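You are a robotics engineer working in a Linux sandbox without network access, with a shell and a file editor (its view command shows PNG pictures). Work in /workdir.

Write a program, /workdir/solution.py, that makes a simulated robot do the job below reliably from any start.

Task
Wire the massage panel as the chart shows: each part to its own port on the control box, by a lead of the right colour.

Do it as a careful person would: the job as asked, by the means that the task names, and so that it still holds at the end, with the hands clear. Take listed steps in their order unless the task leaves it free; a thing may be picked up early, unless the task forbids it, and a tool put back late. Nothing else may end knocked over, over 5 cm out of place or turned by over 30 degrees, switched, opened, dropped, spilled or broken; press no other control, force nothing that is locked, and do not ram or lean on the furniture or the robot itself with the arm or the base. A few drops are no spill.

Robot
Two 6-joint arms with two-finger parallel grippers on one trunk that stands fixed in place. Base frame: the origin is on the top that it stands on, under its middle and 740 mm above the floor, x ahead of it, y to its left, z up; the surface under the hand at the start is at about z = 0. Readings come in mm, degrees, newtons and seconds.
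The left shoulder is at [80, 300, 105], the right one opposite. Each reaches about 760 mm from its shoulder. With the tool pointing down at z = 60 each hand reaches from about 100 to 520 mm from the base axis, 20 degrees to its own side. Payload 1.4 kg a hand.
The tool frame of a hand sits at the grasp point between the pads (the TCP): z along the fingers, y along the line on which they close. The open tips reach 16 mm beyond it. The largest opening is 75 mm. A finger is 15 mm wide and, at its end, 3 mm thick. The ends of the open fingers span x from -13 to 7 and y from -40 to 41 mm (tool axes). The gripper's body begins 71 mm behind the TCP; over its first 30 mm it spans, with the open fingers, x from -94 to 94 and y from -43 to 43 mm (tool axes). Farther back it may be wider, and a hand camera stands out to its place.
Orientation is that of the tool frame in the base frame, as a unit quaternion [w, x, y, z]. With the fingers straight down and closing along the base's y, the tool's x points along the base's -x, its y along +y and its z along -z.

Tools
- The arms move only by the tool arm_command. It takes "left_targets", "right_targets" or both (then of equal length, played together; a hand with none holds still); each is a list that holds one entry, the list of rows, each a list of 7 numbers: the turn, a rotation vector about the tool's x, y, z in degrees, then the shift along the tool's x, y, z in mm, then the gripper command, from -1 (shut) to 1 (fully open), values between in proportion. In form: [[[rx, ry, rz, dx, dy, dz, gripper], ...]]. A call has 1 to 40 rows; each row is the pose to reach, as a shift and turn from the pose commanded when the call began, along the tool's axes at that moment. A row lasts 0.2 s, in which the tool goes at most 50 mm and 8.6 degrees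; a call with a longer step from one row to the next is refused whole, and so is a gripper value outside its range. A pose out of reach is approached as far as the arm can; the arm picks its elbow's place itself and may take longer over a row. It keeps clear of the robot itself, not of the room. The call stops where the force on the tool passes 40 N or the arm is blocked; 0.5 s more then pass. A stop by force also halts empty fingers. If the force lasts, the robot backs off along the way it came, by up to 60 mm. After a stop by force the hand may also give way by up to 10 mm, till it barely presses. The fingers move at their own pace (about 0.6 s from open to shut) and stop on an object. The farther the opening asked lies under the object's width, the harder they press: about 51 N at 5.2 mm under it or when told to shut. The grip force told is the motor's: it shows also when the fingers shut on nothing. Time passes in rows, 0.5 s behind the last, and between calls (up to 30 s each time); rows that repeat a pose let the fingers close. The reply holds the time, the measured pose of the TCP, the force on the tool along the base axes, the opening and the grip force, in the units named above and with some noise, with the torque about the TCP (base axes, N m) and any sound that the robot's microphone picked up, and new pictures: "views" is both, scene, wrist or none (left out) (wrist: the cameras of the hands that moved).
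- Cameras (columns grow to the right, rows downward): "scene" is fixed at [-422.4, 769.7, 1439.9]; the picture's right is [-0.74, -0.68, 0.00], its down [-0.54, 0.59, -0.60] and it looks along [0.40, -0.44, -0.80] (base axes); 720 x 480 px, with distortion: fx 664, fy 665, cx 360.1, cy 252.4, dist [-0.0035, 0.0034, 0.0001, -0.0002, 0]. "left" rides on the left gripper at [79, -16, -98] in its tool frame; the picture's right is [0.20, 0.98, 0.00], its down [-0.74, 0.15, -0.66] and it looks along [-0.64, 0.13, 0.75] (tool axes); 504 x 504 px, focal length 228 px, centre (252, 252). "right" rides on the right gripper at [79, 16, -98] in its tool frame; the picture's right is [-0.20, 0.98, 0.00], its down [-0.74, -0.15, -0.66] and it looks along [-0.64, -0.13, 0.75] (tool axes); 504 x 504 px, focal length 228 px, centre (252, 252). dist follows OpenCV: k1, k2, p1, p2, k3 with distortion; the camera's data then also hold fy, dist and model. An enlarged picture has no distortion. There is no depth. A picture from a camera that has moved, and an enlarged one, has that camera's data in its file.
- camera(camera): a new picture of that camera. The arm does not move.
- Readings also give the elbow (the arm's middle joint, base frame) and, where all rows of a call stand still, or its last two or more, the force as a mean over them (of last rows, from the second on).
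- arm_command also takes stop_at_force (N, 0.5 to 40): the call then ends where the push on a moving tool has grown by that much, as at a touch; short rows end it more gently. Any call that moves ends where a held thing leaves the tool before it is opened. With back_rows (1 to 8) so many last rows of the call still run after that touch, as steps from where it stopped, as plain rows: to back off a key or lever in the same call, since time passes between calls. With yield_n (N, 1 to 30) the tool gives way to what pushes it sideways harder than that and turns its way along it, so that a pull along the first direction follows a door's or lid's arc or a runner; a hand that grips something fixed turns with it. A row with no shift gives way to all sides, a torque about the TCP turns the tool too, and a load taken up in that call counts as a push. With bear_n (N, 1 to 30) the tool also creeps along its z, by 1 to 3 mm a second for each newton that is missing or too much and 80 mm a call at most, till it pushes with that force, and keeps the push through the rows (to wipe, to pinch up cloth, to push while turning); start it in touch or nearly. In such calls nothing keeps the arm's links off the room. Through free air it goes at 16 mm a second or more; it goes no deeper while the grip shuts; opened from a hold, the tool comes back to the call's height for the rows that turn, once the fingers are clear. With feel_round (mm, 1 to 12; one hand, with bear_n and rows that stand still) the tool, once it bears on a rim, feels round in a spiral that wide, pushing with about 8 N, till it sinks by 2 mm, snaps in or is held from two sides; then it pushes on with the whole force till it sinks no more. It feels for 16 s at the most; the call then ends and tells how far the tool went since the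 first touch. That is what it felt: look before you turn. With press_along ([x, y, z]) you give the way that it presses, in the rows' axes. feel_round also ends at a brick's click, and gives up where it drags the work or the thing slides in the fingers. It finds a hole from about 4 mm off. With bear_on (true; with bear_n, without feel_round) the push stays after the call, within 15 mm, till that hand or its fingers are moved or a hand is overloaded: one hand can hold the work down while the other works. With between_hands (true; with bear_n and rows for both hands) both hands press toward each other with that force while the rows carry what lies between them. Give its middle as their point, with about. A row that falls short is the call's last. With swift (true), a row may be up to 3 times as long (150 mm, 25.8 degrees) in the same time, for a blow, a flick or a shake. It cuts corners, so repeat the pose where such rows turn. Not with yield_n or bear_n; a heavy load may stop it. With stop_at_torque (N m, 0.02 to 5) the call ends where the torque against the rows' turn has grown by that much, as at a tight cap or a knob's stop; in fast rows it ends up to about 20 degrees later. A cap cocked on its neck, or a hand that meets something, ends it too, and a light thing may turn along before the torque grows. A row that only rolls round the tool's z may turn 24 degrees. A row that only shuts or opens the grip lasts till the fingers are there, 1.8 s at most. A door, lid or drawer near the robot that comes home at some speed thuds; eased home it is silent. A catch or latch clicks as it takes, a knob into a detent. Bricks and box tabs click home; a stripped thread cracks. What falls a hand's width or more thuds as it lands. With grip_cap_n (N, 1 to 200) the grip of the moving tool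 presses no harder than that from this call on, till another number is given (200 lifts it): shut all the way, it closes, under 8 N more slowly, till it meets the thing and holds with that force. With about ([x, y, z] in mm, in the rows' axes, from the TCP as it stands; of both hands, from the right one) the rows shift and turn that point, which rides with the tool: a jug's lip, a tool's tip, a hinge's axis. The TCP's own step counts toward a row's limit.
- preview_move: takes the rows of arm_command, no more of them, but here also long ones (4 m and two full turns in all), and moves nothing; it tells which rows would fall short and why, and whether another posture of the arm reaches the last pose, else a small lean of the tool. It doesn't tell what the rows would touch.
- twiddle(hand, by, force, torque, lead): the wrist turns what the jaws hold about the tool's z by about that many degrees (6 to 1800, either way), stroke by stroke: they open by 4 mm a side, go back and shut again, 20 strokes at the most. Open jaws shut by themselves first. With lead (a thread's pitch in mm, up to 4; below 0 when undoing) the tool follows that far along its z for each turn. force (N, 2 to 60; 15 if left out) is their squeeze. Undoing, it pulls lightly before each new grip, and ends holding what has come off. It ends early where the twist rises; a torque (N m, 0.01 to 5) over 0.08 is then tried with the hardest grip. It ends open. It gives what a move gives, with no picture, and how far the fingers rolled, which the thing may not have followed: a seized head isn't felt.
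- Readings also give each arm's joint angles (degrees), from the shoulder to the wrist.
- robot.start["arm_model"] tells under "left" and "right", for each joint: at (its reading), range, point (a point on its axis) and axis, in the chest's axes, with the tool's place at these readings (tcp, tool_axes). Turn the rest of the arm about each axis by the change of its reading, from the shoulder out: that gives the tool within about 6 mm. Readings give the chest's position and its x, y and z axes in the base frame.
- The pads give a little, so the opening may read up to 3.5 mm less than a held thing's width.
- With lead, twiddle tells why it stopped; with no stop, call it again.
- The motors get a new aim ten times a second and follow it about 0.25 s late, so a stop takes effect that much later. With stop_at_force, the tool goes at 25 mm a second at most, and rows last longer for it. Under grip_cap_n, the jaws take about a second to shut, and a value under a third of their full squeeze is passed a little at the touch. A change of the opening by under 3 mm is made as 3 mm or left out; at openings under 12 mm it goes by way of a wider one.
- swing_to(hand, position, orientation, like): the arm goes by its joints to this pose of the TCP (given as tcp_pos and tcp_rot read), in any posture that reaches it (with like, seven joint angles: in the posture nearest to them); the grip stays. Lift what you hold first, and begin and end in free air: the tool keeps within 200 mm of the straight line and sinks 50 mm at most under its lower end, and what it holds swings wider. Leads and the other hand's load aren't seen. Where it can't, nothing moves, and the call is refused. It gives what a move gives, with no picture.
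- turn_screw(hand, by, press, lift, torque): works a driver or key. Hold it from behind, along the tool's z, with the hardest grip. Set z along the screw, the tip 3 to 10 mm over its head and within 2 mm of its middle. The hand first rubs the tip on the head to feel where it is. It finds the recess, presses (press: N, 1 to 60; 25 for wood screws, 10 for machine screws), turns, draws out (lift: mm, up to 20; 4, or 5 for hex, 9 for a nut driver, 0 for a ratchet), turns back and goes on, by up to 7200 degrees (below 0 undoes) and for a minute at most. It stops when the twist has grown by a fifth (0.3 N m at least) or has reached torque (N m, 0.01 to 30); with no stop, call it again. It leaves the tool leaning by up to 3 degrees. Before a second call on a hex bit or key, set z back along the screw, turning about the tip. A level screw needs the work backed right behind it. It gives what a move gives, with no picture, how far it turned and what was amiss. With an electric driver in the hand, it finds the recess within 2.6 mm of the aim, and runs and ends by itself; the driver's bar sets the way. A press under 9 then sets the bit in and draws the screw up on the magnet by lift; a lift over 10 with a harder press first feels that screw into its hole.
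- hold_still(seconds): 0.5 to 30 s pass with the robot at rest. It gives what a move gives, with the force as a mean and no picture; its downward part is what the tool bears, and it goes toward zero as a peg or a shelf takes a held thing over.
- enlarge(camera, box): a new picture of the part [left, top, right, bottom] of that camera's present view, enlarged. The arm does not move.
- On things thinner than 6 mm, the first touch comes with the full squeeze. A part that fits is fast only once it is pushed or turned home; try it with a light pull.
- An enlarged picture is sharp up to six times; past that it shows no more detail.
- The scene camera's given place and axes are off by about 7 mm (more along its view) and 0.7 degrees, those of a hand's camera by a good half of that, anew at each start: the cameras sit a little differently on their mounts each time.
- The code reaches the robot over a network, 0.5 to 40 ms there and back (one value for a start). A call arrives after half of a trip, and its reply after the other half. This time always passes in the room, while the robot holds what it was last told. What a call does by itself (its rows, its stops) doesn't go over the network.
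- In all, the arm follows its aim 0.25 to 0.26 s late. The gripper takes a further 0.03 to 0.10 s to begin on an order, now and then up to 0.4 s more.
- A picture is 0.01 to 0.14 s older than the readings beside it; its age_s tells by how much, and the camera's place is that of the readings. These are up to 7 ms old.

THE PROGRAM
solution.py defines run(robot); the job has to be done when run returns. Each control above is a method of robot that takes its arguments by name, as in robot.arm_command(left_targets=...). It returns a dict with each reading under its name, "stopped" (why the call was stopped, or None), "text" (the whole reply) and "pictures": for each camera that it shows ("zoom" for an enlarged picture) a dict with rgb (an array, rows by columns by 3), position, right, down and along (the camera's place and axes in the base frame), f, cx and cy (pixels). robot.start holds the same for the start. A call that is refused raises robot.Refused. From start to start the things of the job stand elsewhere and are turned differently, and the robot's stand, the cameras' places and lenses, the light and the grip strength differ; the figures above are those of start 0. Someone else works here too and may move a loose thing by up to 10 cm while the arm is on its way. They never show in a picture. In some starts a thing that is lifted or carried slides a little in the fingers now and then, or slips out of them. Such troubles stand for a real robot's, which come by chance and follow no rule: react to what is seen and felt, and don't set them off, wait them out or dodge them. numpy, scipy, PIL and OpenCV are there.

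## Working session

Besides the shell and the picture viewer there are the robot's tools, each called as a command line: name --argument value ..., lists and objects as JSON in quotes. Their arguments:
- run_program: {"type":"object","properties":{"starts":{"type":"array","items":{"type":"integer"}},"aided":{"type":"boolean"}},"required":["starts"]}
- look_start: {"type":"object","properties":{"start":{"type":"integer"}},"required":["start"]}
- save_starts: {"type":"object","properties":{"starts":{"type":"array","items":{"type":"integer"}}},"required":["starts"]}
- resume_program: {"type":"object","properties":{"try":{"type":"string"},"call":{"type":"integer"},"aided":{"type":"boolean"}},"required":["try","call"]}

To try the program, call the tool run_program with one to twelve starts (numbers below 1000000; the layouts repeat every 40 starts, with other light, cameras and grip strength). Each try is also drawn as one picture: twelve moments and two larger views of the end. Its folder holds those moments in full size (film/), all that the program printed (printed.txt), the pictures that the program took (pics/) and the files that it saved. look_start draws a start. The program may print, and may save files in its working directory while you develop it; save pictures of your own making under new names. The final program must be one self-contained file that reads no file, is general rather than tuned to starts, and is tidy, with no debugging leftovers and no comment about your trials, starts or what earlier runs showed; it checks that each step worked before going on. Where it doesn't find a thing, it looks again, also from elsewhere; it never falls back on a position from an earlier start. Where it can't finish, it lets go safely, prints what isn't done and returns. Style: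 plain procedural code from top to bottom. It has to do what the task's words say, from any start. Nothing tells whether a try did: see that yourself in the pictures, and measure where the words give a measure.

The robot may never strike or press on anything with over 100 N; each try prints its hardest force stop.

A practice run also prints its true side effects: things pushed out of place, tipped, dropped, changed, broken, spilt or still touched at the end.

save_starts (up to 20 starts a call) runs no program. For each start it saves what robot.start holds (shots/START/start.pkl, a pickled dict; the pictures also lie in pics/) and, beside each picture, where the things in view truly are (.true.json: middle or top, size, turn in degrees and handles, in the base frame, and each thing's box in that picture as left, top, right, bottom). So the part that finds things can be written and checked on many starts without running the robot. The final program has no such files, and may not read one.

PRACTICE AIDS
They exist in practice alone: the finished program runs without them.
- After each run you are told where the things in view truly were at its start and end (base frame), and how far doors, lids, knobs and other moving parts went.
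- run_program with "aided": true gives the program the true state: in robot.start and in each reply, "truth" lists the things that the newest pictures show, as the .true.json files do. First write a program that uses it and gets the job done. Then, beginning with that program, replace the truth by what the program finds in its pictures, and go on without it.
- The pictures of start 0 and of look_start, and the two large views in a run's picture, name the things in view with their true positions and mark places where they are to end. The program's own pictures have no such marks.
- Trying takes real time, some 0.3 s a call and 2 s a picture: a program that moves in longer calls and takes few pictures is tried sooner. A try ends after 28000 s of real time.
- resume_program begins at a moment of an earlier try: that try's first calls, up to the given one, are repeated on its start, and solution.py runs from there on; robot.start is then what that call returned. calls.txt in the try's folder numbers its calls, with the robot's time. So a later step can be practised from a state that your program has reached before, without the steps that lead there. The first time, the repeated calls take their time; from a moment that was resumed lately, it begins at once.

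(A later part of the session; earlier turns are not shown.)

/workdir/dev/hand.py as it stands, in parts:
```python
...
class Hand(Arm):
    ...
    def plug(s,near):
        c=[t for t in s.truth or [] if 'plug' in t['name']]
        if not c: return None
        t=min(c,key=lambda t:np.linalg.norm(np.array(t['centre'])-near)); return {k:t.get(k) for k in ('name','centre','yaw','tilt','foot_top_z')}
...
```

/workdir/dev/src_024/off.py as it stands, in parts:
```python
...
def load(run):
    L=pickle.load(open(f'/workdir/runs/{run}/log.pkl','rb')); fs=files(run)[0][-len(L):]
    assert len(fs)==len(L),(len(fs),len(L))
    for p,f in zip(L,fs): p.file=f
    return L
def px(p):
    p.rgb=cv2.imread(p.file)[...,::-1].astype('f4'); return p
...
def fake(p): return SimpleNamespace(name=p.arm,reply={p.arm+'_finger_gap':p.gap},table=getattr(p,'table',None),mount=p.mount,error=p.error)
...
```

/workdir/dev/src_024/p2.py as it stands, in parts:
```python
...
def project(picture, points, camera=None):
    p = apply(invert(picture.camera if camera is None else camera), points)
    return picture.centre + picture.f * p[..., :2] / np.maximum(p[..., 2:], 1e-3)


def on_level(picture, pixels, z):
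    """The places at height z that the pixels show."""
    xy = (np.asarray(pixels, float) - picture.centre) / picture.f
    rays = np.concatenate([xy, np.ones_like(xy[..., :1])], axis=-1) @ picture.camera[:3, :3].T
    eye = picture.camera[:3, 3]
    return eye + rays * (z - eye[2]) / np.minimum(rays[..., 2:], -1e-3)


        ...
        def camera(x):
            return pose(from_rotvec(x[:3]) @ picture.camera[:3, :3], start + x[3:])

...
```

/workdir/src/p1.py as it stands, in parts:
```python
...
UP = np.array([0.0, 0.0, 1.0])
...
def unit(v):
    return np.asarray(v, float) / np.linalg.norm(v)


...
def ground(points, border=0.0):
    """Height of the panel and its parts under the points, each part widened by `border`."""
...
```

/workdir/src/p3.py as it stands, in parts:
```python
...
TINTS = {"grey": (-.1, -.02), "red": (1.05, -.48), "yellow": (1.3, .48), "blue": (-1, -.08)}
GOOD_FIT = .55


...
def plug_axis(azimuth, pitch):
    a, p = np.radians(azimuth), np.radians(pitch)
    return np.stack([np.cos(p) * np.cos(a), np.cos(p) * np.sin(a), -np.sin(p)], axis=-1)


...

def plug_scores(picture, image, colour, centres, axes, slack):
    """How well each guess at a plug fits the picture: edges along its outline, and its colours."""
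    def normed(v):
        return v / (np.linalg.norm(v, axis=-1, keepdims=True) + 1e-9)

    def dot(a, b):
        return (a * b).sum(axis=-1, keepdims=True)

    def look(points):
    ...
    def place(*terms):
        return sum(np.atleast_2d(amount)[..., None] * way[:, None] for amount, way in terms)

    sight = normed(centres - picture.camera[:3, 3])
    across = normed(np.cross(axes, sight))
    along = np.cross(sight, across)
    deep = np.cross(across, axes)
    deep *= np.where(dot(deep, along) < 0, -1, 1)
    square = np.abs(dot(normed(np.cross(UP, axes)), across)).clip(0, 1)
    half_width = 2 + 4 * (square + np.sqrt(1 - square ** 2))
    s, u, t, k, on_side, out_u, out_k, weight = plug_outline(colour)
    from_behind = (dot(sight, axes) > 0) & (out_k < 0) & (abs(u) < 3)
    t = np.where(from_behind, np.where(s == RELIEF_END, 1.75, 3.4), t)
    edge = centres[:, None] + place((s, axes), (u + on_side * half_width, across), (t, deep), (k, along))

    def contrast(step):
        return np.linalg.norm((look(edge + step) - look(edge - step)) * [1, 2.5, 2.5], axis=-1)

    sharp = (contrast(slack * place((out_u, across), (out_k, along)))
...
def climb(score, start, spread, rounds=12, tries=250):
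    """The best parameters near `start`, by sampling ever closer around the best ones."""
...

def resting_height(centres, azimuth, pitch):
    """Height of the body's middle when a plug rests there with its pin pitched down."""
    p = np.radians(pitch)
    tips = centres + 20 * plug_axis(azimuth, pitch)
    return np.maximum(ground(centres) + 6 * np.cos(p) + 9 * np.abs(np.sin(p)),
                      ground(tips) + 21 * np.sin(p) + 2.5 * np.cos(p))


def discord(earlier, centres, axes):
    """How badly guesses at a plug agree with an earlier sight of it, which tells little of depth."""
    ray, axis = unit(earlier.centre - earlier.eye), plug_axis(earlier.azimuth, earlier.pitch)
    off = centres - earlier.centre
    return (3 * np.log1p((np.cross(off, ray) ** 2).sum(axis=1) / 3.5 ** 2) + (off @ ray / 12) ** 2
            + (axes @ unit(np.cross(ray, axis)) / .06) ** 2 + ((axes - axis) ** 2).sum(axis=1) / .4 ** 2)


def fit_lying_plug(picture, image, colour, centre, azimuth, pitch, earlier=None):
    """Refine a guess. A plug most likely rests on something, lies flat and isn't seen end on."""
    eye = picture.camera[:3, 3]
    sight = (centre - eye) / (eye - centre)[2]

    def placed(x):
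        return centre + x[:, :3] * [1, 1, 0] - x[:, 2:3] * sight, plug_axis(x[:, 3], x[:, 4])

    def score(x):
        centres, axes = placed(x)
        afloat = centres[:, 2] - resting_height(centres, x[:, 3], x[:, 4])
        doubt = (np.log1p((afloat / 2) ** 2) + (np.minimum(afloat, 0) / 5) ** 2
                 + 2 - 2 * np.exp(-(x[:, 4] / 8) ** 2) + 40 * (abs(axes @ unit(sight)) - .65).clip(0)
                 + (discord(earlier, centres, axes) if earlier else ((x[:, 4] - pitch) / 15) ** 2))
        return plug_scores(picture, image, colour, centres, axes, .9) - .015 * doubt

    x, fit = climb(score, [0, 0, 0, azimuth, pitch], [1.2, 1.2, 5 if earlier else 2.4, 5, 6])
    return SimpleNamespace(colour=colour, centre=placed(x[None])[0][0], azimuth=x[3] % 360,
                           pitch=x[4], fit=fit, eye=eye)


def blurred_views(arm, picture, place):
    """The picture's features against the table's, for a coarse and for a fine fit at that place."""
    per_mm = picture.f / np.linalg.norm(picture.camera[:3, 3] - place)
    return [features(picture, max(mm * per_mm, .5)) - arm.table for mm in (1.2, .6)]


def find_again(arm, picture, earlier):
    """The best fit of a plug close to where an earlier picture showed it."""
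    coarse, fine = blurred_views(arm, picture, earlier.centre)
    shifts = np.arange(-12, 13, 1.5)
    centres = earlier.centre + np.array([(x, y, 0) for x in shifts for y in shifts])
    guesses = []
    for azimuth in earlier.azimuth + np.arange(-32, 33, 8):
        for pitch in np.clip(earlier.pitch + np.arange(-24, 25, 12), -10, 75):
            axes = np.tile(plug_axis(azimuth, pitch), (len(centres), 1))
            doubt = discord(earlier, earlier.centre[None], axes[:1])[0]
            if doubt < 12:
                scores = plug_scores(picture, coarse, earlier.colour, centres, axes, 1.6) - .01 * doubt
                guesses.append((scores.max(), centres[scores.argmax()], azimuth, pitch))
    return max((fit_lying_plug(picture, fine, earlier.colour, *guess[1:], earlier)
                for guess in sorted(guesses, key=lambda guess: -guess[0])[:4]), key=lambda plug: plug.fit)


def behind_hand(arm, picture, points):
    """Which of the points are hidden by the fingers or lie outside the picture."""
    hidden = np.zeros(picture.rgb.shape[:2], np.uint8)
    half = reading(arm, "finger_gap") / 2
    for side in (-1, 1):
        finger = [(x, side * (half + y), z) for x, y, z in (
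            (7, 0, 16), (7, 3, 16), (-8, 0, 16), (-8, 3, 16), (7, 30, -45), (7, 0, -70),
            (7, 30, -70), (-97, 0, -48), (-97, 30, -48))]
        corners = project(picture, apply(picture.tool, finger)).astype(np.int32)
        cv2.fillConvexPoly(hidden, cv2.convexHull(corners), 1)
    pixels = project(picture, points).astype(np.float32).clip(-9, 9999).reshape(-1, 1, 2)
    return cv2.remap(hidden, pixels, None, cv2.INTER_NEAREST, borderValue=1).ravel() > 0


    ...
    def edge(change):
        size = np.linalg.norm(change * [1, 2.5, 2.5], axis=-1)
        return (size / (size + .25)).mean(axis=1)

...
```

```bash
cd /workdir/src; cp p3.py /tmp/p3_old.py; python3 - <<'E'
def sub(f,a,b):
    s=open(f).read(); assert s.count(a)==1,(f,a,s.count(a)); open(f,'w').write(s.replace(a,b))
sub('p3.py','def plug_scores(picture, image, colour, centres, axes, slack):','def plug_scores(picture, image, colour, centres, axes, slack, rolls=0):')
sub('p3.py','''    square = np.abs(dot(normed(np.cross(UP, axes)), across)).clip(0, 1)
    half_width = 2 + 4 * (square + np.sqrt(1 - square ** 2))
''','''    skew = np.arccos(abs(dot(normed(np.cross(UP, axes)), across)).clip(0, 1)) + np.radians(rolls)
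    half_width = 2 + 4 * (abs(np.cos(skew)) + abs(np.sin(skew)))
''')
sub('p3.py','''def resting_height(centres, azimuth, pitch):
    """Height of the body's middle when a plug rests there with its pin pitched down."""
    p = np.radians(pitch)
    tips = centres + 20 * plug_axis(azimuth, pitch)
    return np.maximum(ground(centres) + 6 * np.cos(p) + 9 * np.abs(np.sin(p)),''','''def resting_height(centres, azimuth, pitch, roll):
    """Height of the body's middle when a plug rests there with its pin pitched down."""
    p, r = np.radians(pitch), np.radians(roll)
    tips = centres + 20 * plug_axis(azimuth, pitch)
    return np.maximum(ground(centres) + 6 * (abs(np.cos(r)) + abs(np.sin(r))) * np.cos(p) + 9 * abs(np.sin(p)),''')
s=open('p3.py').read(); i=s.index('def fit_lying_plug'); j=s.index('def blurred_views')
s=s[:i]+'''def fit_lying_plug(picture, image, colour, centre, azimuth, pitch, roll=0, earlier=None):
    """Refine a guess. A plug most likely rests on something, lies flat and isn't seen end on."""
    eye = picture.camera[:3, 3]
    sight = (centre - eye) / (eye - centre)[2]

    def placed(x):
        return centre + x[:, :3] * [1, 1, 0] - x[:, 2:3] * sight, plug_axis(x[:, 3], x[:, 4])

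    def score(x):
        centres, axes = placed(x)
        afloat = centres[:, 2] - resting_height(centres, x[:, 3], x[:, 4], roll)
        doubt = (np.log1p((afloat / 2) ** 2) + (np.minimum(afloat, 0) / 5) ** 2 + roll / ROLLP
                 + 2 - 2 * np.exp(-(x[:, 4] / (8 + roll / 6)) ** 2) + 40 * (abs(axes @ unit(sight)) - .65).clip(0)
                 + (discord(earlier, centres, axes) if earlier else ((x[:, 4] - pitch) / 15) ** 2))
        return plug_scores(picture, image, colour, centres, axes, .9, roll) - .015 * doubt

    x, fit = climb(score, [0, 0, 0, azimuth, pitch], [1.2, 1.2, 5 if earlier else 2.4, 5, 6])
    return SimpleNamespace(colour=colour, centre=placed(x[None])[0][0], azimuth=x[3] % 360,
                           pitch=x[4], roll=roll, fit=fit, eye=eye)


'''+s[j:]
i=s.index('def find_again'); j=s.index('def behind_hand')
s=s[:i]+'''def find_again(arm, picture, earlier):
    """The best fit of a plug close to where an earlier picture showed it, on a face or on an edge."""
    coarse, fine = blurred_views(arm, picture, earlier.centre)
    shifts = np.arange(-12, 13, 1.5)
    centres = earlier.centre + np.array([(x, y, 0) for x in shifts for y in shifts])
    plugs = []
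    for pitch in (0, 12, 25, 40, 55):
        guesses = []
        for azimuth in earlier.azimuth + np.arange(-32, 33, 8):
            axes = np.tile(plug_axis(azimuth, pitch), (len(centres), 1))
            doubt = discord(earlier, earlier.centre[None], axes[:1])[0]
            scores = plug_scores(picture, coarse, earlier.colour, centres, axes, 1.6) - .005 * doubt
            guesses.append((scores.max(), centres[scores.argmax()], azimuth))
        _, centre, azimuth = max(guesses, key=lambda guess: guess[0])
        for roll in (0, 45):
            height = resting_height(centre[None], azimuth, pitch, roll)[0]
            guess = on_level(picture, project(picture, centre), height)
            plugs.append(fit_lying_plug(picture, fine, earlier.colour, guess, azimuth, pitch, roll, earlier))
    return max(plugs, key=lambda plug: plug.fit)


'''+s[j:]
s=s.replace('GOOD_FIT = .55','GOOD_FIT = .55\nROLLP = 45')
open('p3.py','w').write(s)
E
cat > pk2.py <<'E'
exec(open('/workdir/src/off.py').read())
import time
C={2:(416,68),6:(416,68),3:(416,-3),19:(381,386)}
out=[]
for run in sys.argv[2:]:
    c=np.array([*C.get(int(run.split('start')[1]),(381,33)),0])
    for p in load(run):
        if p.tag=='pick':
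            q=p.found[4][0]; e=p.found[1]
            T=[t for t in p.truth if np.linalg.norm(t['centre']-c-q.centre)<25]
            if not T: continue
            t=T[0]; tc=np.array(t['centre'])-c; tp=abs(90-t['tilt']); px(p); t0=time.time()
            n=find_again(fake(p),p,e); out.append((run,p.call,q,n,tc,tp,time.time()-t0))
pickle.dump(out,open(sys.argv[1],'wb'))
E
cat > pk3.py <<'E'
import pickle,numpy as np
np.set_printoptions(precision=1,suppress=True)
D=pickle.load(open('/tmp/k1.pkl','rb'))+pickle.load(open('/tmp/k2.pkl','rb'))
def e(q,tc,tp): return q.centre[2]-np.sin(np.radians(q.pitch))-tc[2],abs(q.pitch)-tp
for k in (2,3):
    E=np.array([e(d[k],d[4],d[5]) for d in D]); print('z rms %.2f >3: %d  pitch rms %.1f >12: %d of %d'%(np.sqrt((E[:,0]**2).mean()),(abs(E[:,0])>3).sum(),np.sqrt((E[:,1]**2).mean()),(abs(E[:,1])>12).sum(),len(E)),'fit',np.percentile([d[k].fit for d in D],[0,5,25,50]).round(2).tolist())
for d in D:
    a,b=e(d[2],d[4],d[5]),e(d[3],d[4],d[5])
    if max(abs(a[0]),abs(b[0]))>3 or max(abs(a[1]),abs(b[1]))>12: print(d[0][4:],d[1],'true z',d[4][2],'p',d[5],'| old %.1f %.0f f%.2f | new %.1f %.0f f%.2f roll %d'%(*a,d[2].fit,*b,d[3].fit,d[3].roll))
print('time',np.mean([d[6] for d in D]),'rolled',sum(d[3].roll>0 for d in D))
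E
(python3 pk2.py /tmp/k1.pkl 026_start{0,1,2,3,4} 023_start{2,3} & python3 pk2.py /tmp/k2.pkl 026_start{5,6,19} 024_start{14,3,2,19} 023_start14; wait); python3 pk3.py
```

```text
z rms 2.54 >3: 11  pitch rms 5.5 >12: 3 of 84 fit [0.42, 0.55, 0.77, 0.81]
z rms 2.46 >3: 9  pitch rms 4.1 >12: 1 of 84 fit [0.54, 0.58, 0.77, 0.81]
start1 601 true z 23.0 p 27 | old -3.6 -4 f0.93 | new -3.6 -4 f0.93 roll 0
start1 647 true z 6.0 p 0 | old -3.8 0 f0.76 | new -3.8 0 f0.76 roll 0
start1 743 true z 28.0 p 47 | old -10.7 -2 f0.55 | new -11.4 -2 f0.57 roll 45
start1 745 true z 28.0 p 47 | old -11.6 -2 f0.53 | new -11.6 -3 f0.56 roll 45
start2 395 true z 9.0 p 0 | old -3.0 0 f0.95 | new -3.0 0 f0.95 roll 0
start3 263 true z 6.0 p 0 | old -2.9 0 f0.80 | new -3.1 0 f0.80 roll 0
start3 434 true z 10.0 p 7 | old 3.9 27 f0.69 | new -0.5 5 f0.80 roll 45
start3 502 true z 15.0 p 17 | old -2.0 15 f0.77 | new -2.9 13 f0.79 roll 45
start5 318 true z 6.0 p 0 | old -3.5 0 f0.89 | new -3.5 0 f0.89 roll 0
start6 760 true z 13.0 p 36 | old -5.1 -20 f0.42 | new -0.1 -1 f0.54 roll 45
start14 375 true z 10.0 p 8 | old -3.6 -7 f0.81 | new -3.0 -8 f0.81 roll 45
start14 465 true z 8.0 p 9 | old -3.1 -9 f0.90 | new -3.1 -9 f0.90 roll 0
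start14 588 true z 18.0 p 0 | old -3.0 0 f1.10 | new -3.0 0 f1.10 roll 0
time 0.8977605558577038 rolled 13
```

```bash
cd /workdir/src; ls -la; wc -l p*.py; cat mk; cat final.py; cat p1.py
```

```text
total 156
drwxr-xr-x 2 agent agent  4096 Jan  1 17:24 .
drwxr-xr-x 9 agent agent  4096 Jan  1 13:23 ..
-rw-r--r-- 1 agent agent  4350 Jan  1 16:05 dbg.py
-rw-r--r-- 1 agent agent   383 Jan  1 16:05 final.py
-rw-r--r-- 1 agent agent  1212 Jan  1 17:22 hf.py
-rw-r--r-- 1 agent agent  1589 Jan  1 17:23 hf2.py
-rw-r--r-- 1 agent agent  2331 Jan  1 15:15 lay.py
-rwxr-xr-x 1 agent agent   375 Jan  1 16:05 mk
-rw-r--r-- 1 agent agent  1053 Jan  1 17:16 mot.py
-rwxr-xr-x 1 agent agent   289 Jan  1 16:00 n.sh
-rw-r--r-- 1 agent agent  1487 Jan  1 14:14 off.py
-rw-r--r-- 1 agent agent 12943 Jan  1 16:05 p1.py
-rw-r--r-- 1 agent agent 11848 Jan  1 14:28 p2.py
-rw-r--r-- 1 agent agent 15143 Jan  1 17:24 p3.py
-rw-r--r-- 1 agent agent 23498 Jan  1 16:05 p4.py
-rw-r--r-- 1 agent agent   526 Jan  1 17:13 pan.py
-rw-r--r-- 1 agent agent   791 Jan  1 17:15 piv.py
-rw-r--r-- 1 agent agent   966 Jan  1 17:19 pk.py
-rw-r--r-- 1 agent agent   623 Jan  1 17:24 pk2.py
-rw-r--r-- 1 agent agent   877 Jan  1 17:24 pk3.py
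-rw-r--r-- 1 agent agent  1083 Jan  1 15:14 t.py
-rw-r--r-- 1 agent agent  1238 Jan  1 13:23 v.py
-rw-r--r-- 1 agent agent  1275 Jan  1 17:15 w.py
-rw-r--r-- 1 agent agent  1189 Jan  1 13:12 x1.py
-rw-r--r-- 1 agent agent   947 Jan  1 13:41 x2.py
  345 p1.py
  248 p2.py
  283 p3.py
  491 p4.py
    8 pan.py
   16 piv.py
   13 pk.py
   14 pk2.py
   10 pk3.py
 1428 total
#!/bin/bash
# mk [peek 0/1] [run call]
cd /workdir/src; cat p1.py p2.py p3.py p4.py dbg.py > ../solution.py
echo "PEEKING=${1:-0}" >> ../solution.py
if [ -n "$2" ]; then echo "RESUME=('$2',$3)"; else echo "RESUME=None"; fi >> ../solution.py
echo "LIMIT=${LIMIT:-4}" >> ../solution.py
python3 -m py_compile ../solution.py
echo "UNPLUG='${UNPLUG:-}'.split()" >> ../solution.py
import re
s=''.join(open(f'/workdir/src/p{i}.py').read() for i in (1,2,3,4))
s='\n'.join(l for l in s.split('\n') if not re.match(r'\s*(note\(|peek\(|checkpoint\(|if FORCE\()',l))
s=re.sub(r'\n+# -----','\n\n\n# -----',s).rstrip()+'\n'
open('/workdir/solution.py','w').write(s); compile(s,'solution.py','exec'); print(len(s.split('\n')),'lines; longest',max(map(len,s.split('\n'))))
"""Wire the massage panel: each part to its own port on the control box.

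Lengths are in mm and angles in degrees. Once the panel has been found, places are given in
its frame: the origin on the table under its middle, x away from the robot, z up.
"""
import re
from types import SimpleNamespace

import cv2
import numpy as np
from scipy.optimize import least_squares
from scipy.spatial.transform import Rotation

# The panel and its chart: lead colour, port on the box, socket on the part.
WIRING = {
    "BATT": ("yellow", (-25, 36), (-101, -40)),
    "HAND": ("blue", (-25, 0), (-101, 40)),
    "M1": ("grey", (11, 48), (80, 145)),
    "M2": ("grey", (11, 16), (80, -145)),
    "M3": ("grey", (11, -16), (-80, 145)),
    "HEAT": ("red", (-25, -36), (95, 0)),
    "M4": ("grey", (11, -48), (-80, -145)),
}
# The side of the panel (left 1, right -1) on which the search for a lead begins.
USUAL_SIDE = {"red": 1, "blue": -1}
PANEL_TOP, SOCKET_TOP, MOTOR_RADIUS = 10.0, 36.0, 23.0
SOCKETS = np.array([(*xy, SOCKET_TOP) for _, *ends in WIRING.values() for xy in ends])
MOTORS = [np.array([x, y, SOCKET_TOP]) for x in (-80, 80) for y in (-145, 145)]
# Rounded blocks as seen from above: middle, half length and width without the rounding, radius, top.
BLOCKS = [((-6, 0), (86, 143), 40, PANEL_TOP), ((-8, 0), (44, 66), 0, SOCKET_TOP),
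          ((89, 0), (20, 30), 0, SOCKET_TOP), ((-107, 0), (20, 70), 0, SOCKET_TOP),
          *((motor[:2], (0, 0), MOTOR_RADIUS, SOCKET_TOP) for motor in MOTORS)]
CHART_FOOT, CHART_HALF_WIDTH = 150.0, 225.0

# The arms: link lengths, joint ranges, and the hand's shape in tool axes.
UPPER_ARM, FOREARM, ELBOW_BEND, WRIST_LINK = 264.0, 252.3, 13.77, 74.0
WRIST_TO_TCP = np.array([44.0, 0.0, 166.4])
JOINT_LOW = np.array([-145, -88, 25, -88, -88, -118])
JOINT_HIGH = np.array([145, 118, 175, 88, 88, 118])
PAD = np.array([-2.5, 0.0, 10.5])
HAND_SHAPE = np.array([(x, side * y, z) for side in (-1, 1) for x, y, z in (
    (7, 20, -10), (-26, 20, -4), (-45, 25, -25), (-70, 30, -38), (-97, 35, -48), (7, 35, -50),
    (-94, 43, -71), (-30, 43, -71), (30, 43, -71), (86, 28, -97), (99, 28, -113),
    (86, 0, -97), (-97, 0, -60), (-85, 35, -190), (10, 35, -190))])
# Likely size of an arm's errors: joint zeros, place of its base, turn and shift of its camera.
ERROR_SPREAD = np.array([2, .4, .6, 3, 3, 3, 15, 15, 6, .4, .4, .4, 4, 4, 4])
# Heights of the pads: over the seated plugs, over the wired leads, with a whole lead hanging,
# and with that lead over the wired ones.
LOW_HEIGHT, SAFE_HEIGHT, CARRY_HEIGHT, CROSSING_HEIGHT = 108.0, 210.0, 300.0, 400.0
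OPEN_GAP, NARROW_GAP = 28.0, 19.0
UP = np.array([0.0, 0.0, 1.0])


# ---------------------------------------------------------------- geometry

def unit(v):
    return np.asarray(v, float) / np.linalg.norm(v)


def wrap(angle):
    return (angle + 180) % 360 - 180


def heading(azimuth):
    return np.array([np.cos(np.radians(azimuth)), np.sin(np.radians(azimuth)), 0.0])


def azimuth_of(v):
    return np.degrees(np.arctan2(v[1], v[0]))


def span(a, b):
    """Distance between two places as seen from above."""
    return np.hypot(a[0] - b[0], a[1] - b[1])


def at_height(point, z):
    return np.array([point[0], point[1], z], float)


def turn(axis, angle):
    """Rotation about the x (0), y (1) or z (2) axis."""
    i, j = (axis + 1) % 3, (axis + 2) % 3
    R = np.eye(3)
    R[i, i] = R[j, j] = np.cos(np.radians(angle))
    R[j, i] = np.sin(np.radians(angle))
    R[i, j] = -R[j, i]
    return R


def from_rotvec(v):
    return cv2.Rodrigues(np.radians(np.asarray(v, float)))[0]


def to_rotvec(R):
    return Rotation.from_matrix(R).as_rotvec(degrees=True)


def pose(R, p):
    T = np.eye(4)
    T[:3, :3], T[:3, 3] = R, p
    return T


def invert(T):
    return pose(T[:3, :3].T, -T[:3, :3].T @ T[:3, 3])


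def apply(T, points):
    return np.asarray(points, float) @ T[:3, :3].T + T[:3, 3]


def hand_pose(point, azimuth, tilt, held=PAD):
    """Tool pose that has the tool's point `held` at `point`.

    The fingers point down, the camera stands toward `azimuth`, and `tilt` lowers the camera.
    """
    R = turn(2, azimuth) @ turn(1, tilt) @ turn(0, 180)
    return pose(R, np.asarray(point, float) - R @ held)


def ground(points, border=0.0):
    """Height of the panel and its parts under the points, each part widened by `border`."""
    height = np.zeros(points.shape[:-1])
    for middle, half, radius, top in BLOCKS:
        outside = np.linalg.norm((abs(points[..., :2] - middle) - half).clip(0), axis=-1)
        height = np.where(outside <= radius + border, top, height)
    return height


def clearance(job, T):
    """Room between the hand, fingertips apart, and the panel, the seated plugs and the chart."""
    points = apply(T, HAND_SHAPE)
    height = ground(points, 6)
    for socket in job.seated:
        over_plug = np.linalg.norm(points[:, :2] - socket, axis=1) < 18
        height[over_plug & (HAND_SHAPE[:, 2] < -20)] = SOCKET_TOP + 28
    to_chart = np.maximum(CHART_FOOT + .15 * points[:, 2] - points[:, 0],
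                          np.abs(points[:, 1]) - CHART_HALF_WIDTH)
    return min((points[:, 2] - height).min(), to_chart.min())


# ---------------------------------------------------------------- kinematics

def forward(q, side):
    swivel = turn(2, q[0])
    last = swivel @ turn(1, q[1] + q[2] + q[3])
    wrist = ([60, 300 * side, 105] + 20 * swivel[:, 0]
             + UPPER_ARM * swivel @ turn(1, q[1])[:, 2]
             + FOREARM * swivel @ turn(1, q[1] + q[2] - ELBOW_BEND)[:, 2]
             + WRIST_LINK * last[:, 2])
    R = last @ turn(0, -q[4]) @ turn(2, q[5])
    return pose(R, wrist + R @ WRIST_TO_TCP)


def inverse(T, side):
    """Joint angles for a tool pose; out of reach, the elbow comes out beyond its range."""
    wrist = T[:3, 3] - T[:3, :3] @ WRIST_TO_TCP - [60, 300 * side, 105]
    swivel = azimuth_of(wrist)
    R = turn(2, -swivel) @ T[:3, :3]
    pitch = np.degrees(np.arctan2(R[0, 2], R[2, 2])) % 360
    yaw = np.degrees(np.arcsin(np.clip(R[1, 2], -1, 1)))
    roll = azimuth_of((turn(0, yaw) @ turn(1, -pitch) @ R)[:, 0])
    out = np.hypot(*wrist[:2]) - 20 - WRIST_LINK * np.sin(np.radians(pitch))
    up = wrist[2] - WRIST_LINK * np.cos(np.radians(pitch))
    cosine = (out ** 2 + up ** 2 - UPPER_ARM ** 2 - FOREARM ** 2) / (2 * UPPER_ARM * FOREARM)
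    bend = np.arccos(np.clip(cosine, -1, 1))
    shoulder = np.degrees(np.arctan2(out, up) - np.arctan2(
        FOREARM * np.sin(bend), UPPER_ARM + FOREARM * np.cos(bend)))
    elbow = np.degrees(bend) + ELBOW_BEND
    return np.array([swivel, shoulder, elbow, pitch - shoulder - elbow, yaw, roll])


def read_joints(reply, name, side):
    a = reply[name + "_joint angles"]
    return np.array([-side * a[0], a[1], a[3], a[4], side * (a[5] - 90), -side * a[6]])


def true_pose(arm, joints, error):
    """Where the tool really is at these joint readings."""
    T = forward(joints + error[:6], arm.side)
    T[:3, 3] += error[6:9]
    return T


def joints_for(arm, T):
    """The joint readings at which the tool really is at T."""
    return inverse(pose(T[:3, :3], T[:3, 3] - arm.error[6:9]), arm.side) - arm.error[:6]


def reach(arm, T):
    """How many degrees the tightest joint has to spare at T."""
    q = joints_for(arm, T)
    return min((q - JOINT_LOW).min(), (JOINT_HIGH - q).min())


def base_of(arm):
    return np.array([60, 300 * arm.side, 0]) + arm.error[6:9]


def faces_panel(arm):
    """True if the arm stands right in front of the panel, with no room to pass between them."""
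    return abs(base_of(arm)[1]) < 200


def tool_now(arm):
    return true_pose(arm, read_joints(arm.reply, arm.name, arm.side), arm.error)


def eased_pose(arm, point, azimuth, tilt):
    """Like hand_pose, but leaned outward and turned back as far as the wrist needs."""
    outward = unit((point - base_of(arm)) * [1, 1, 0])
    lean = 0.0
    for _ in range(60):
        R = from_rotvec(lean * np.cross(outward, UP)) @ hand_pose(point, azimuth, tilt)[:3, :3]
        T = pose(R, point - R @ PAD)
        q = joints_for(arm, T)
        if q[3] > JOINT_HIGH[3] - 1 or q[2] < JOINT_LOW[2] + 3:
            lean += 1.5
        elif abs(q[5]) > JOINT_HIGH[5] - 1:
            azimuth -= 1.5 * np.sign(wrap(azimuth - azimuth_of(-outward)))
        else:
            break
    return T


# ---------------------------------------------------------------- moving

def new_arm(robot, name):
    side = 1 if name == "left" else -1
    tool = forward(read_joints(robot.start, name, side), side)
    lens = robot.start["pictures"][name]
    return SimpleNamespace(robot=robot, name=name, side=side, reply=robot.start, aim=tool, grip=1.0,
                           lens=lens, mount=invert(tool) @ camera_pose(lens), error=np.zeros(15),
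                           usual=np.zeros(15), views=[], fingertips=[], table=None, held=None)


def reading(arm, what):
    return arm.reply[arm.name + "_" + what]


def forget_aim(arm):
    """Go on from where the tool has got to, instead of from where it was sent."""
    arm.aim = forward(read_joints(arm.reply, arm.name, arm.side), arm.side)


def send_rows(arm, rows, **options):
    rows = [[float(v) for v in row] + [arm.grip] for row in rows]
    arm.reply = arm.robot.arm_command(**{arm.name + "_targets": [rows]}, **options)


def move(arm, *poses, step=30.0, **options):
    """Take the tool through the poses, by at most `step` a row, or as near to each as it gets."""
    start, path = arm.aim, []
    for index, T in enumerate(poses):
        goal = forward(joints_for(arm, T).clip(JOINT_LOW, JOINT_HIGH), arm.side)
        change = invert(start) @ goal
        spin, shift = to_rotvec(change[:3, :3]), change[:3, 3]
        count = int(max(np.linalg.norm(shift) / step, np.linalg.norm(spin) / 8)) + 1
        path += [(index, start @ pose(from_rotvec(spin * k / count), shift * k / count))
                 for k in range(1, count + 1)]
        start = goal
    for first in range(0, len(path), 20):
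        changes = [invert(arm.aim) @ T for _, T in path[first:first + 20]]
        send_rows(arm, [[*to_rotvec(D[:3, :3]), *D[:3, 3]] for D in changes], **options)
        arm.aim = arm.aim @ changes[-1]
        if arm.reply["stopped"]:
            forget_aim(arm)
            raise RuntimeError(arm.reply["stopped"])
        short_row = re.search(r"out of reach\D*(\d+)", arm.reply["text"])
        if short_row:
            forget_aim(arm)
            missed = path[first + int(short_row[1]) - 1][0]
            return move(arm, *poses[missed + 1:], step=step, **options)


def settle(arm, T, tolerance=.6):
    """Bring the tool to T in free air, making up for the give of the joints."""
    for _ in range(3):
        forget_aim(arm)
        move(arm, T, step=15)
        if np.linalg.norm(tool_now(arm)[:3, 3] - T[:3, 3]) < tolerance:
            break


def set_gap(arm, gap):
    arm.grip = 2 * gap / 75 - 1
    send_rows(arm, [[0] * 6] * 2, grip_cap_n=200)


def squeeze(arm, force=200):
    arm.grip = -1.0
    send_rows(arm, [[0] * 6] * 3, grip_cap_n=force)


def stance(arm):
    """Where the pads are now, with the hand's azimuth and tilt."""
    T = tool_now(arm)
    azimuth = azimuth_of(np.cross(UP, T[:3, 1]))
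    return apply(T, PAD), azimuth, -np.degrees(np.arcsin(T[2, 0]))


def twist(arm, point, azimuth):
    """How far the hand is turned from the middle of the wrist's range."""
    return wrap(azimuth - azimuth_of(base_of(arm) - point))


def between(arm, start, goal, share):
    """A stance on the way from one to another, turning the way that the wrist allows."""
    point = start[0] + share * (goal[0] - start[0])
    turned = (1 - share) * twist(arm, *start[:2]) + share * twist(arm, *goal[:2])
    return point, azimuth_of(base_of(arm) - point) + turned, start[2] + share * (goal[2] - start[2])


def glide(arm, *stances, step=35.0):
    """Move through (point, azimuth, tilt) stances in straight lines."""
    forget_aim(arm)
    here, poses = stance(arm), []
    for goal in stances:
        turned = max(abs(twist(arm, *goal[:2]) - twist(arm, *here[:2])), abs(goal[2] - here[2]))
        count = int(max(np.linalg.norm(goal[0] - here[0]) / (.9 * step), turned / 6)) + 1
        poses += [eased_pose(arm, *between(arm, here, goal, k / count)) for k in range(1, count + 1)]
        here = goal
    move(arm, *poses, step=step)


def travel(arm, goal, height=SAFE_HEIGHT, step=35.0):
    """Go up, across and down to a stance."""
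    glide(arm, *[(at_height(point, max(point[2], height)), azimuth, tilt)
                 for point, azimuth, tilt in (stance(arm), goal)], goal, step=step)


def park(arm):
    point = base_of(arm) + 270 * heading(30 * arm.side) + 230 * UP
    if np.linalg.norm(stance(arm)[0] - point) > 30:
        travel(arm, (point, 180 + 30 * arm.side, 15))


def take_turn(job, arm):
    """Get the other arm out of the way."""
    if job.busy is not arm:
        park(job.busy)
        job.busy = arm
```

```bash
cd /workdir/src; cat p2.py
```

```text
# ---------------------------------------------------------------- pictures

def camera_pose(data):
    u, _, v = np.linalg.svd(np.stack([data["right"], data["down"], data["along"]], axis=1))
    return pose(u @ v, data["position"])


def true_mount(arm, error):
    return pose(from_rotvec(error[9:12]) @ arm.mount[:3, :3], arm.mount[:3, 3] + error[12:15])


def take_picture(arm, around=None, zoom=1.0):
    """A picture of the hand's camera, enlarged around a point if one is given."""
    if around is None:
        data = arm.robot.camera(camera=arm.name)["pictures"][arm.name]
    else:
        size = arm.lens["rgb"].shape[0]
        x, y, z = apply(invert(tool_now(arm) @ true_mount(arm, arm.error)), around)
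        middle = np.array([arm.lens["cx"], arm.lens["cy"]]) + arm.lens["f"] * np.array([x, y]) / z
        width = int(size / zoom)
        left, top = (int(v) for v in np.clip(middle - width / 2, 0, size - width))
        box = [left, top, left + width, top + width]
        data = arm.robot.enlarge(camera=arm.name, box=box)["pictures"]["zoom"]
    joints = inverse(camera_pose(data) @ invert(arm.mount), arm.side)
    tool = true_pose(arm, joints, arm.error)
    return SimpleNamespace(rgb=np.asarray(data["rgb"], np.float32), f=data["f"], joints=joints,
                           centre=np.array([data["cx"], data["cy"]]) - .5, tool=tool,
                           camera=tool @ true_mount(arm, arm.error))


def project(picture, points, camera=None):
    p = apply(invert(picture.camera if camera is None else camera), points)
    return picture.centre + picture.f * p[..., :2] / np.maximum(p[..., 2:], 1e-3)


def on_level(picture, pixels, z):
    """The places at height z that the pixels show."""
    xy = (np.asarray(pixels, float) - picture.centre) / picture.f
    rays = np.concatenate([xy, np.ones_like(xy[..., :1])], axis=-1) @ picture.camera[:3, :3].T
    eye = picture.camera[:3, 3]
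    return eye + rays * (z - eye[2]) / np.minimum(rays[..., 2:], -1e-3)


def sample(picture, image, points):
    pixels = project(picture, points).astype(np.float32).clip(-9, 9999)
    return cv2.remap(image, pixels, None, cv2.INTER_LINEAR, borderMode=cv2.BORDER_REPLICATE)


def top_view(picture, corner, size, grain):
    """The picture as seen from above on the level of `corner`; rows run along x."""
    x, y = np.mgrid[0:size[0]:grain, 0:size[1]:grain]
    pixels = project(picture, np.stack([x, y, 0 * x], axis=-1) + corner).astype(np.float32)
    return cv2.remap(picture.rgb, pixels.clip(-9, 9999), None, cv2.INTER_CUBIC)


def features(picture, blur):
    """Per pixel, the log of the brightness, of red over blue, and of green over the other two."""
    smooth = cv2.GaussianBlur(picture.rgb, (0, 0), blur)
    red, green, blue = np.log(smooth + 8).transpose(2, 0, 1)
    return np.dstack([np.log(smooth.max(axis=2) + 8), red - blue, green - (red + blue) / 2])


def stance_for(place, azimuth, tilt, held):
    """The stance that has the tool's point `held` at `place`."""
    return apply(hand_pose(place, azimuth, tilt, held), PAD), azimuth, tilt


def viewing(arm, target, distance, azimuth, tilt, past=(40, 0, 25)):
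    """The stance in which the camera sees the target beyond the tool's point `past`."""
    eye = arm.mount[:3, 3]
    return stance_for(target, azimuth, tilt, eye + distance * unit(past - eye))


# ---------------------------------------------------------------- panel and calibration

def find_holes(picture, middle, size):
    """Places of the empty sockets around `middle`: dark holes in a ring on white."""
    grain, half = .5, 21
    corner = at_height(np.asarray(middle[:2]) - np.asarray(size) / 2, SOCKET_TOP)
    view = top_view(picture, corner, size, grain)
    offsets = np.mgrid[-half:half + 1, -half:half + 1]
    out = np.hypot(*offsets) * grain
    pattern = (1 - (out < 2.6) - .5 * (abs(out - 7.5) < 1)).astype(np.float32)
    match = cv2.matchTemplate(view.min(axis=2), cv2.GaussianBlur(pattern, (0, 0), 1.5),
                              cv2.TM_CCOEFF_NORMED)
    bright, holes = view.max(axis=2), []
    for peak in np.argwhere((match == cv2.dilate(match, np.ones((15, 15)))) & (match > .6)):
        centre = peak + float(half)
        for _ in range(4):
            patch = cv2.getRectSubPix(bright, out.shape, (centre[1], centre[0]))
            white = np.median(patch[abs(out - 5.1) < .6])
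            weight = np.clip(.8 * white - patch, 0, None) * (out < 4.6)
            centre += (offsets * weight).sum(axis=(1, 2)) / (weight.sum() + 1e-6)
        if patch[half, half] < .75 * white and np.percentile(patch[abs(out - 4.8) < .4], 8) > .7 * white:
            holes.append(corner + [*(centre * grain), 0])
    return np.array(holes).reshape(-1, 3)


def find_ring(picture, socket):
    """Where the picture shows a socket, by the ring around it, which may be partly hidden."""
    image = np.log(cv2.GaussianBlur(picture.rgb.min(axis=2), (0, 0), 1.5) + 8)
    spokes = np.array([heading(azimuth) for azimuth in range(0, 360, 6)])
    centre = socket
    for width, grain in ((9, .4), (.6, .1)):
        centres = centre + np.pad(np.mgrid[-width:width:grain, -width:width:grain].reshape(2, -1).T,
                                  ((0, 0), (0, 1)))
        inner, first, second, outer = (sample(picture, image, centres[:, None] + radius * spokes)
                                       for radius in (6.25, 7.1, 8.3, 9.15))
        edges = np.minimum(inner - first, outer - second).clip(0)
        scores = (edges / (edges + .2)).mean(axis=1)
        centre = centres[scores.argmax()]
    note('   ring',centre-socket,scores.max())
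    return centre if scores.max() > .15 else socket


def camera_from_sockets(picture, holes):
    """The camera's pose in the panel's frame and the number of sockets that agree on it."""
    if len(holes) < 5:
        return None, 0
    seen, known = holes[:, 0] + 1j * holes[:, 1], SOCKETS[:, 0] + 1j * SOCKETS[:, 1]
    a, b, c, d = np.indices((len(seen), len(seen), len(known), len(known))).reshape(4, -1)
    with np.errstate(all="ignore"):
        scale = (seen[a] - seen[b]) / (known[c] - known[d])
    fits = (a < b) & (abs(scale - 1) < .25) & (abs(known[c] - known[d]) > 50)
    placed = seen[a[fits], None] + scale[fits, None] * (known - known[c[fits], None])
    misses = abs(placed[:, :, None] - seen)
    pixels, best = project(picture, holes), (None, 0)
    for guess in np.argsort(-np.exp(-(misses.min(axis=2) / 5) ** 2).sum(axis=1))[:4]:
        used, partner = misses[guess].min(axis=1) < 6, misses[guess].argmin(axis=1)
        start = picture.camera[:3, 3] + (SOCKETS - holes[partner])[used].mean(axis=0)
        x = np.zeros(6)

        def camera(x):
            return pose(from_rotvec(x[:3]) @ picture.camera[:3, :3], start + x[3:])

        def residual(x):
            off = project(picture, SOCKETS[used], camera(x)) - pixels[partner[used]]
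            return np.r_[off.ravel() / .2, x[:3] / 3, x[3:] / 15]

        for limit in (6, 3, 1):
            if used.sum() >= 4:
                x = least_squares(residual, x, loss="soft_l1").x
                off = np.linalg.norm(project(picture, SOCKETS, camera(x))[:, None] - pixels, axis=2)
                used, partner = off.min(axis=1) < limit, off.argmin(axis=1)
        if used.sum() > best[1]:
            best = camera(x), used.sum()
    return best


def fit_errors(arm):
    """Fit the arm's errors to all its views of the panel and of its own fingertips."""
    def residual(error):
        parts, mount = [(error - arm.usual) / ERROR_SPREAD], true_mount(arm, error)
        for joints, camera in arm.views:
            off = invert(camera) @ true_pose(arm, joints, error) @ mount
            parts += [(apply(off, 170 * UP) - 170 * UP) / .6, to_rotvec(off[:3, :3]) / .25]
        for point, ray in arm.fingertips:
            p = apply(invert(mount), point)
            parts.append((p[:2] - ray * p[2]) / .15)
        return np.concatenate(parts)

    arm.error = least_squares(residual, arm.error, loss="soft_l1", x_scale=ERROR_SPREAD).x


def learn_from_panel(arm):
    picture = take_picture(arm)
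    camera, count = camera_from_sockets(picture, find_holes(picture, (0, 0), (320, 420)))
    if count >= 7:
        arm.views.append((picture.joints, camera))
        fit_errors(arm)


def learn_from_fingertips(arm):
    """Find the fingertips in the picture, each opening serving as the other's background."""
    shots, found, offsets = [], [], []
    for gap in (50, 20):
        set_gap(arm, gap)
        picture = take_picture(arm, apply(tool_now(arm), PAD), 3)
        shots.append((reading(arm, "finger_gap"), picture,
                      cv2.GaussianBlur(picture.rgb.max(axis=2), (0, 0), 1)))
    for (gap, picture, image), (_, _, behind) in zip(shots, shots[::-1]):
        for side in (-1, 1):
            tip = np.array([4.3, side * (gap / 2 + 1.6), 16])
            expected, below = project(picture, apply(picture.tool, [tip, tip - 10 * UP]))
            near = np.hypot(*(np.indices(image.shape)[::-1] - expected[:, None, None])) < 50
            changed = near & (image < .8 * behind)
            if changed.sum() < 150:
                return False
            finger = changed & (image < .5 * (behind + np.median(image[changed])))
            finger = cv2.morphologyEx(finger.astype(np.uint8), cv2.MORPH_OPEN, np.ones((3, 3)))
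            _, labels, stats, _ = cv2.connectedComponentsWithStats(finger)
            if len(stats) < 2:
                return False
            pixels = np.argwhere(labels == 1 + stats[1:, 4].argmax())[:, ::-1]
            along = unit(expected - below)
            depth = pixels @ along
            end = pixels[depth > depth.max() - 4].mean(axis=0)
            end += along * (depth.max() - end @ along)
            found.append((tip, (end - picture.centre) / picture.f))
            offsets.append(end - expected)
    if np.ptp(offsets, axis=0).max() > 14:
        return False
    arm.fingertips = found
    arm.table = np.median(features(picture, 2)[:len(image) // 2], axis=(0, 1))
    fit_errors(arm)
    return True


def find_panel(job):
    """Look over the table for the pattern of sockets, and make the panel's frame the world's."""
    for arm, x, y in ((arm, x, y) for x in (390, 300) for y in (80, 380) for arm in job.arms):
        take_turn(job, arm)
        target = np.array([x, y * arm.side, SOCKET_TOP])
        azimuth = azimuth_of(base_of(arm) - target)
        travel(arm, viewing(arm, target, 270, azimuth, 15))
        picture = take_picture(arm)
        camera, count = camera_from_sockets(picture, find_holes(picture, target, (500, 600)))
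        if count >= 8:
            shift = -apply(picture.camera @ invert(camera), SOCKET_TOP * UP)[:2]
            for each in job.arms:
                each.usual[6:8] = each.error[6:8] = shift
            arm.views.append((picture.joints, camera))
            fit_errors(arm)
            return True
    return False


def calibrate(job, arm):
    """Learn an arm's errors by looking at the panel from several sides."""
    base = base_of(arm)
    if span(base, (0, 0)) > 600:
        return False
    take_turn(job, arm)
    target = 30 * unit(base) + SOCKET_TOP * UP
    for swing, tilt, distance in ((0, 10, 240), (-55, 30, 230), (-100, 10, 210), (-50, -5, 190),
                                  (10, 30, 220), (55, 0, 200), (100, 20, 220)):
        azimuth = azimuth_of(base) + swing
        travel(arm, viewing(arm, target, distance, azimuth, tilt), 130)
        learn_from_panel(arm)
    for x, y in ((-150, 290), (-60, 290), (-210, 60), (-210, 200), (0, 330)):
        table = np.array([x, y * np.sign(base[1]), 0])
        azimuth = azimuth_of(base - table)
        travel(arm, viewing(arm, table, 260, azimuth, -10, PAD), 130)
        if learn_from_fingertips(arm):
            return len(arm.views) >= 3
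    return False
```

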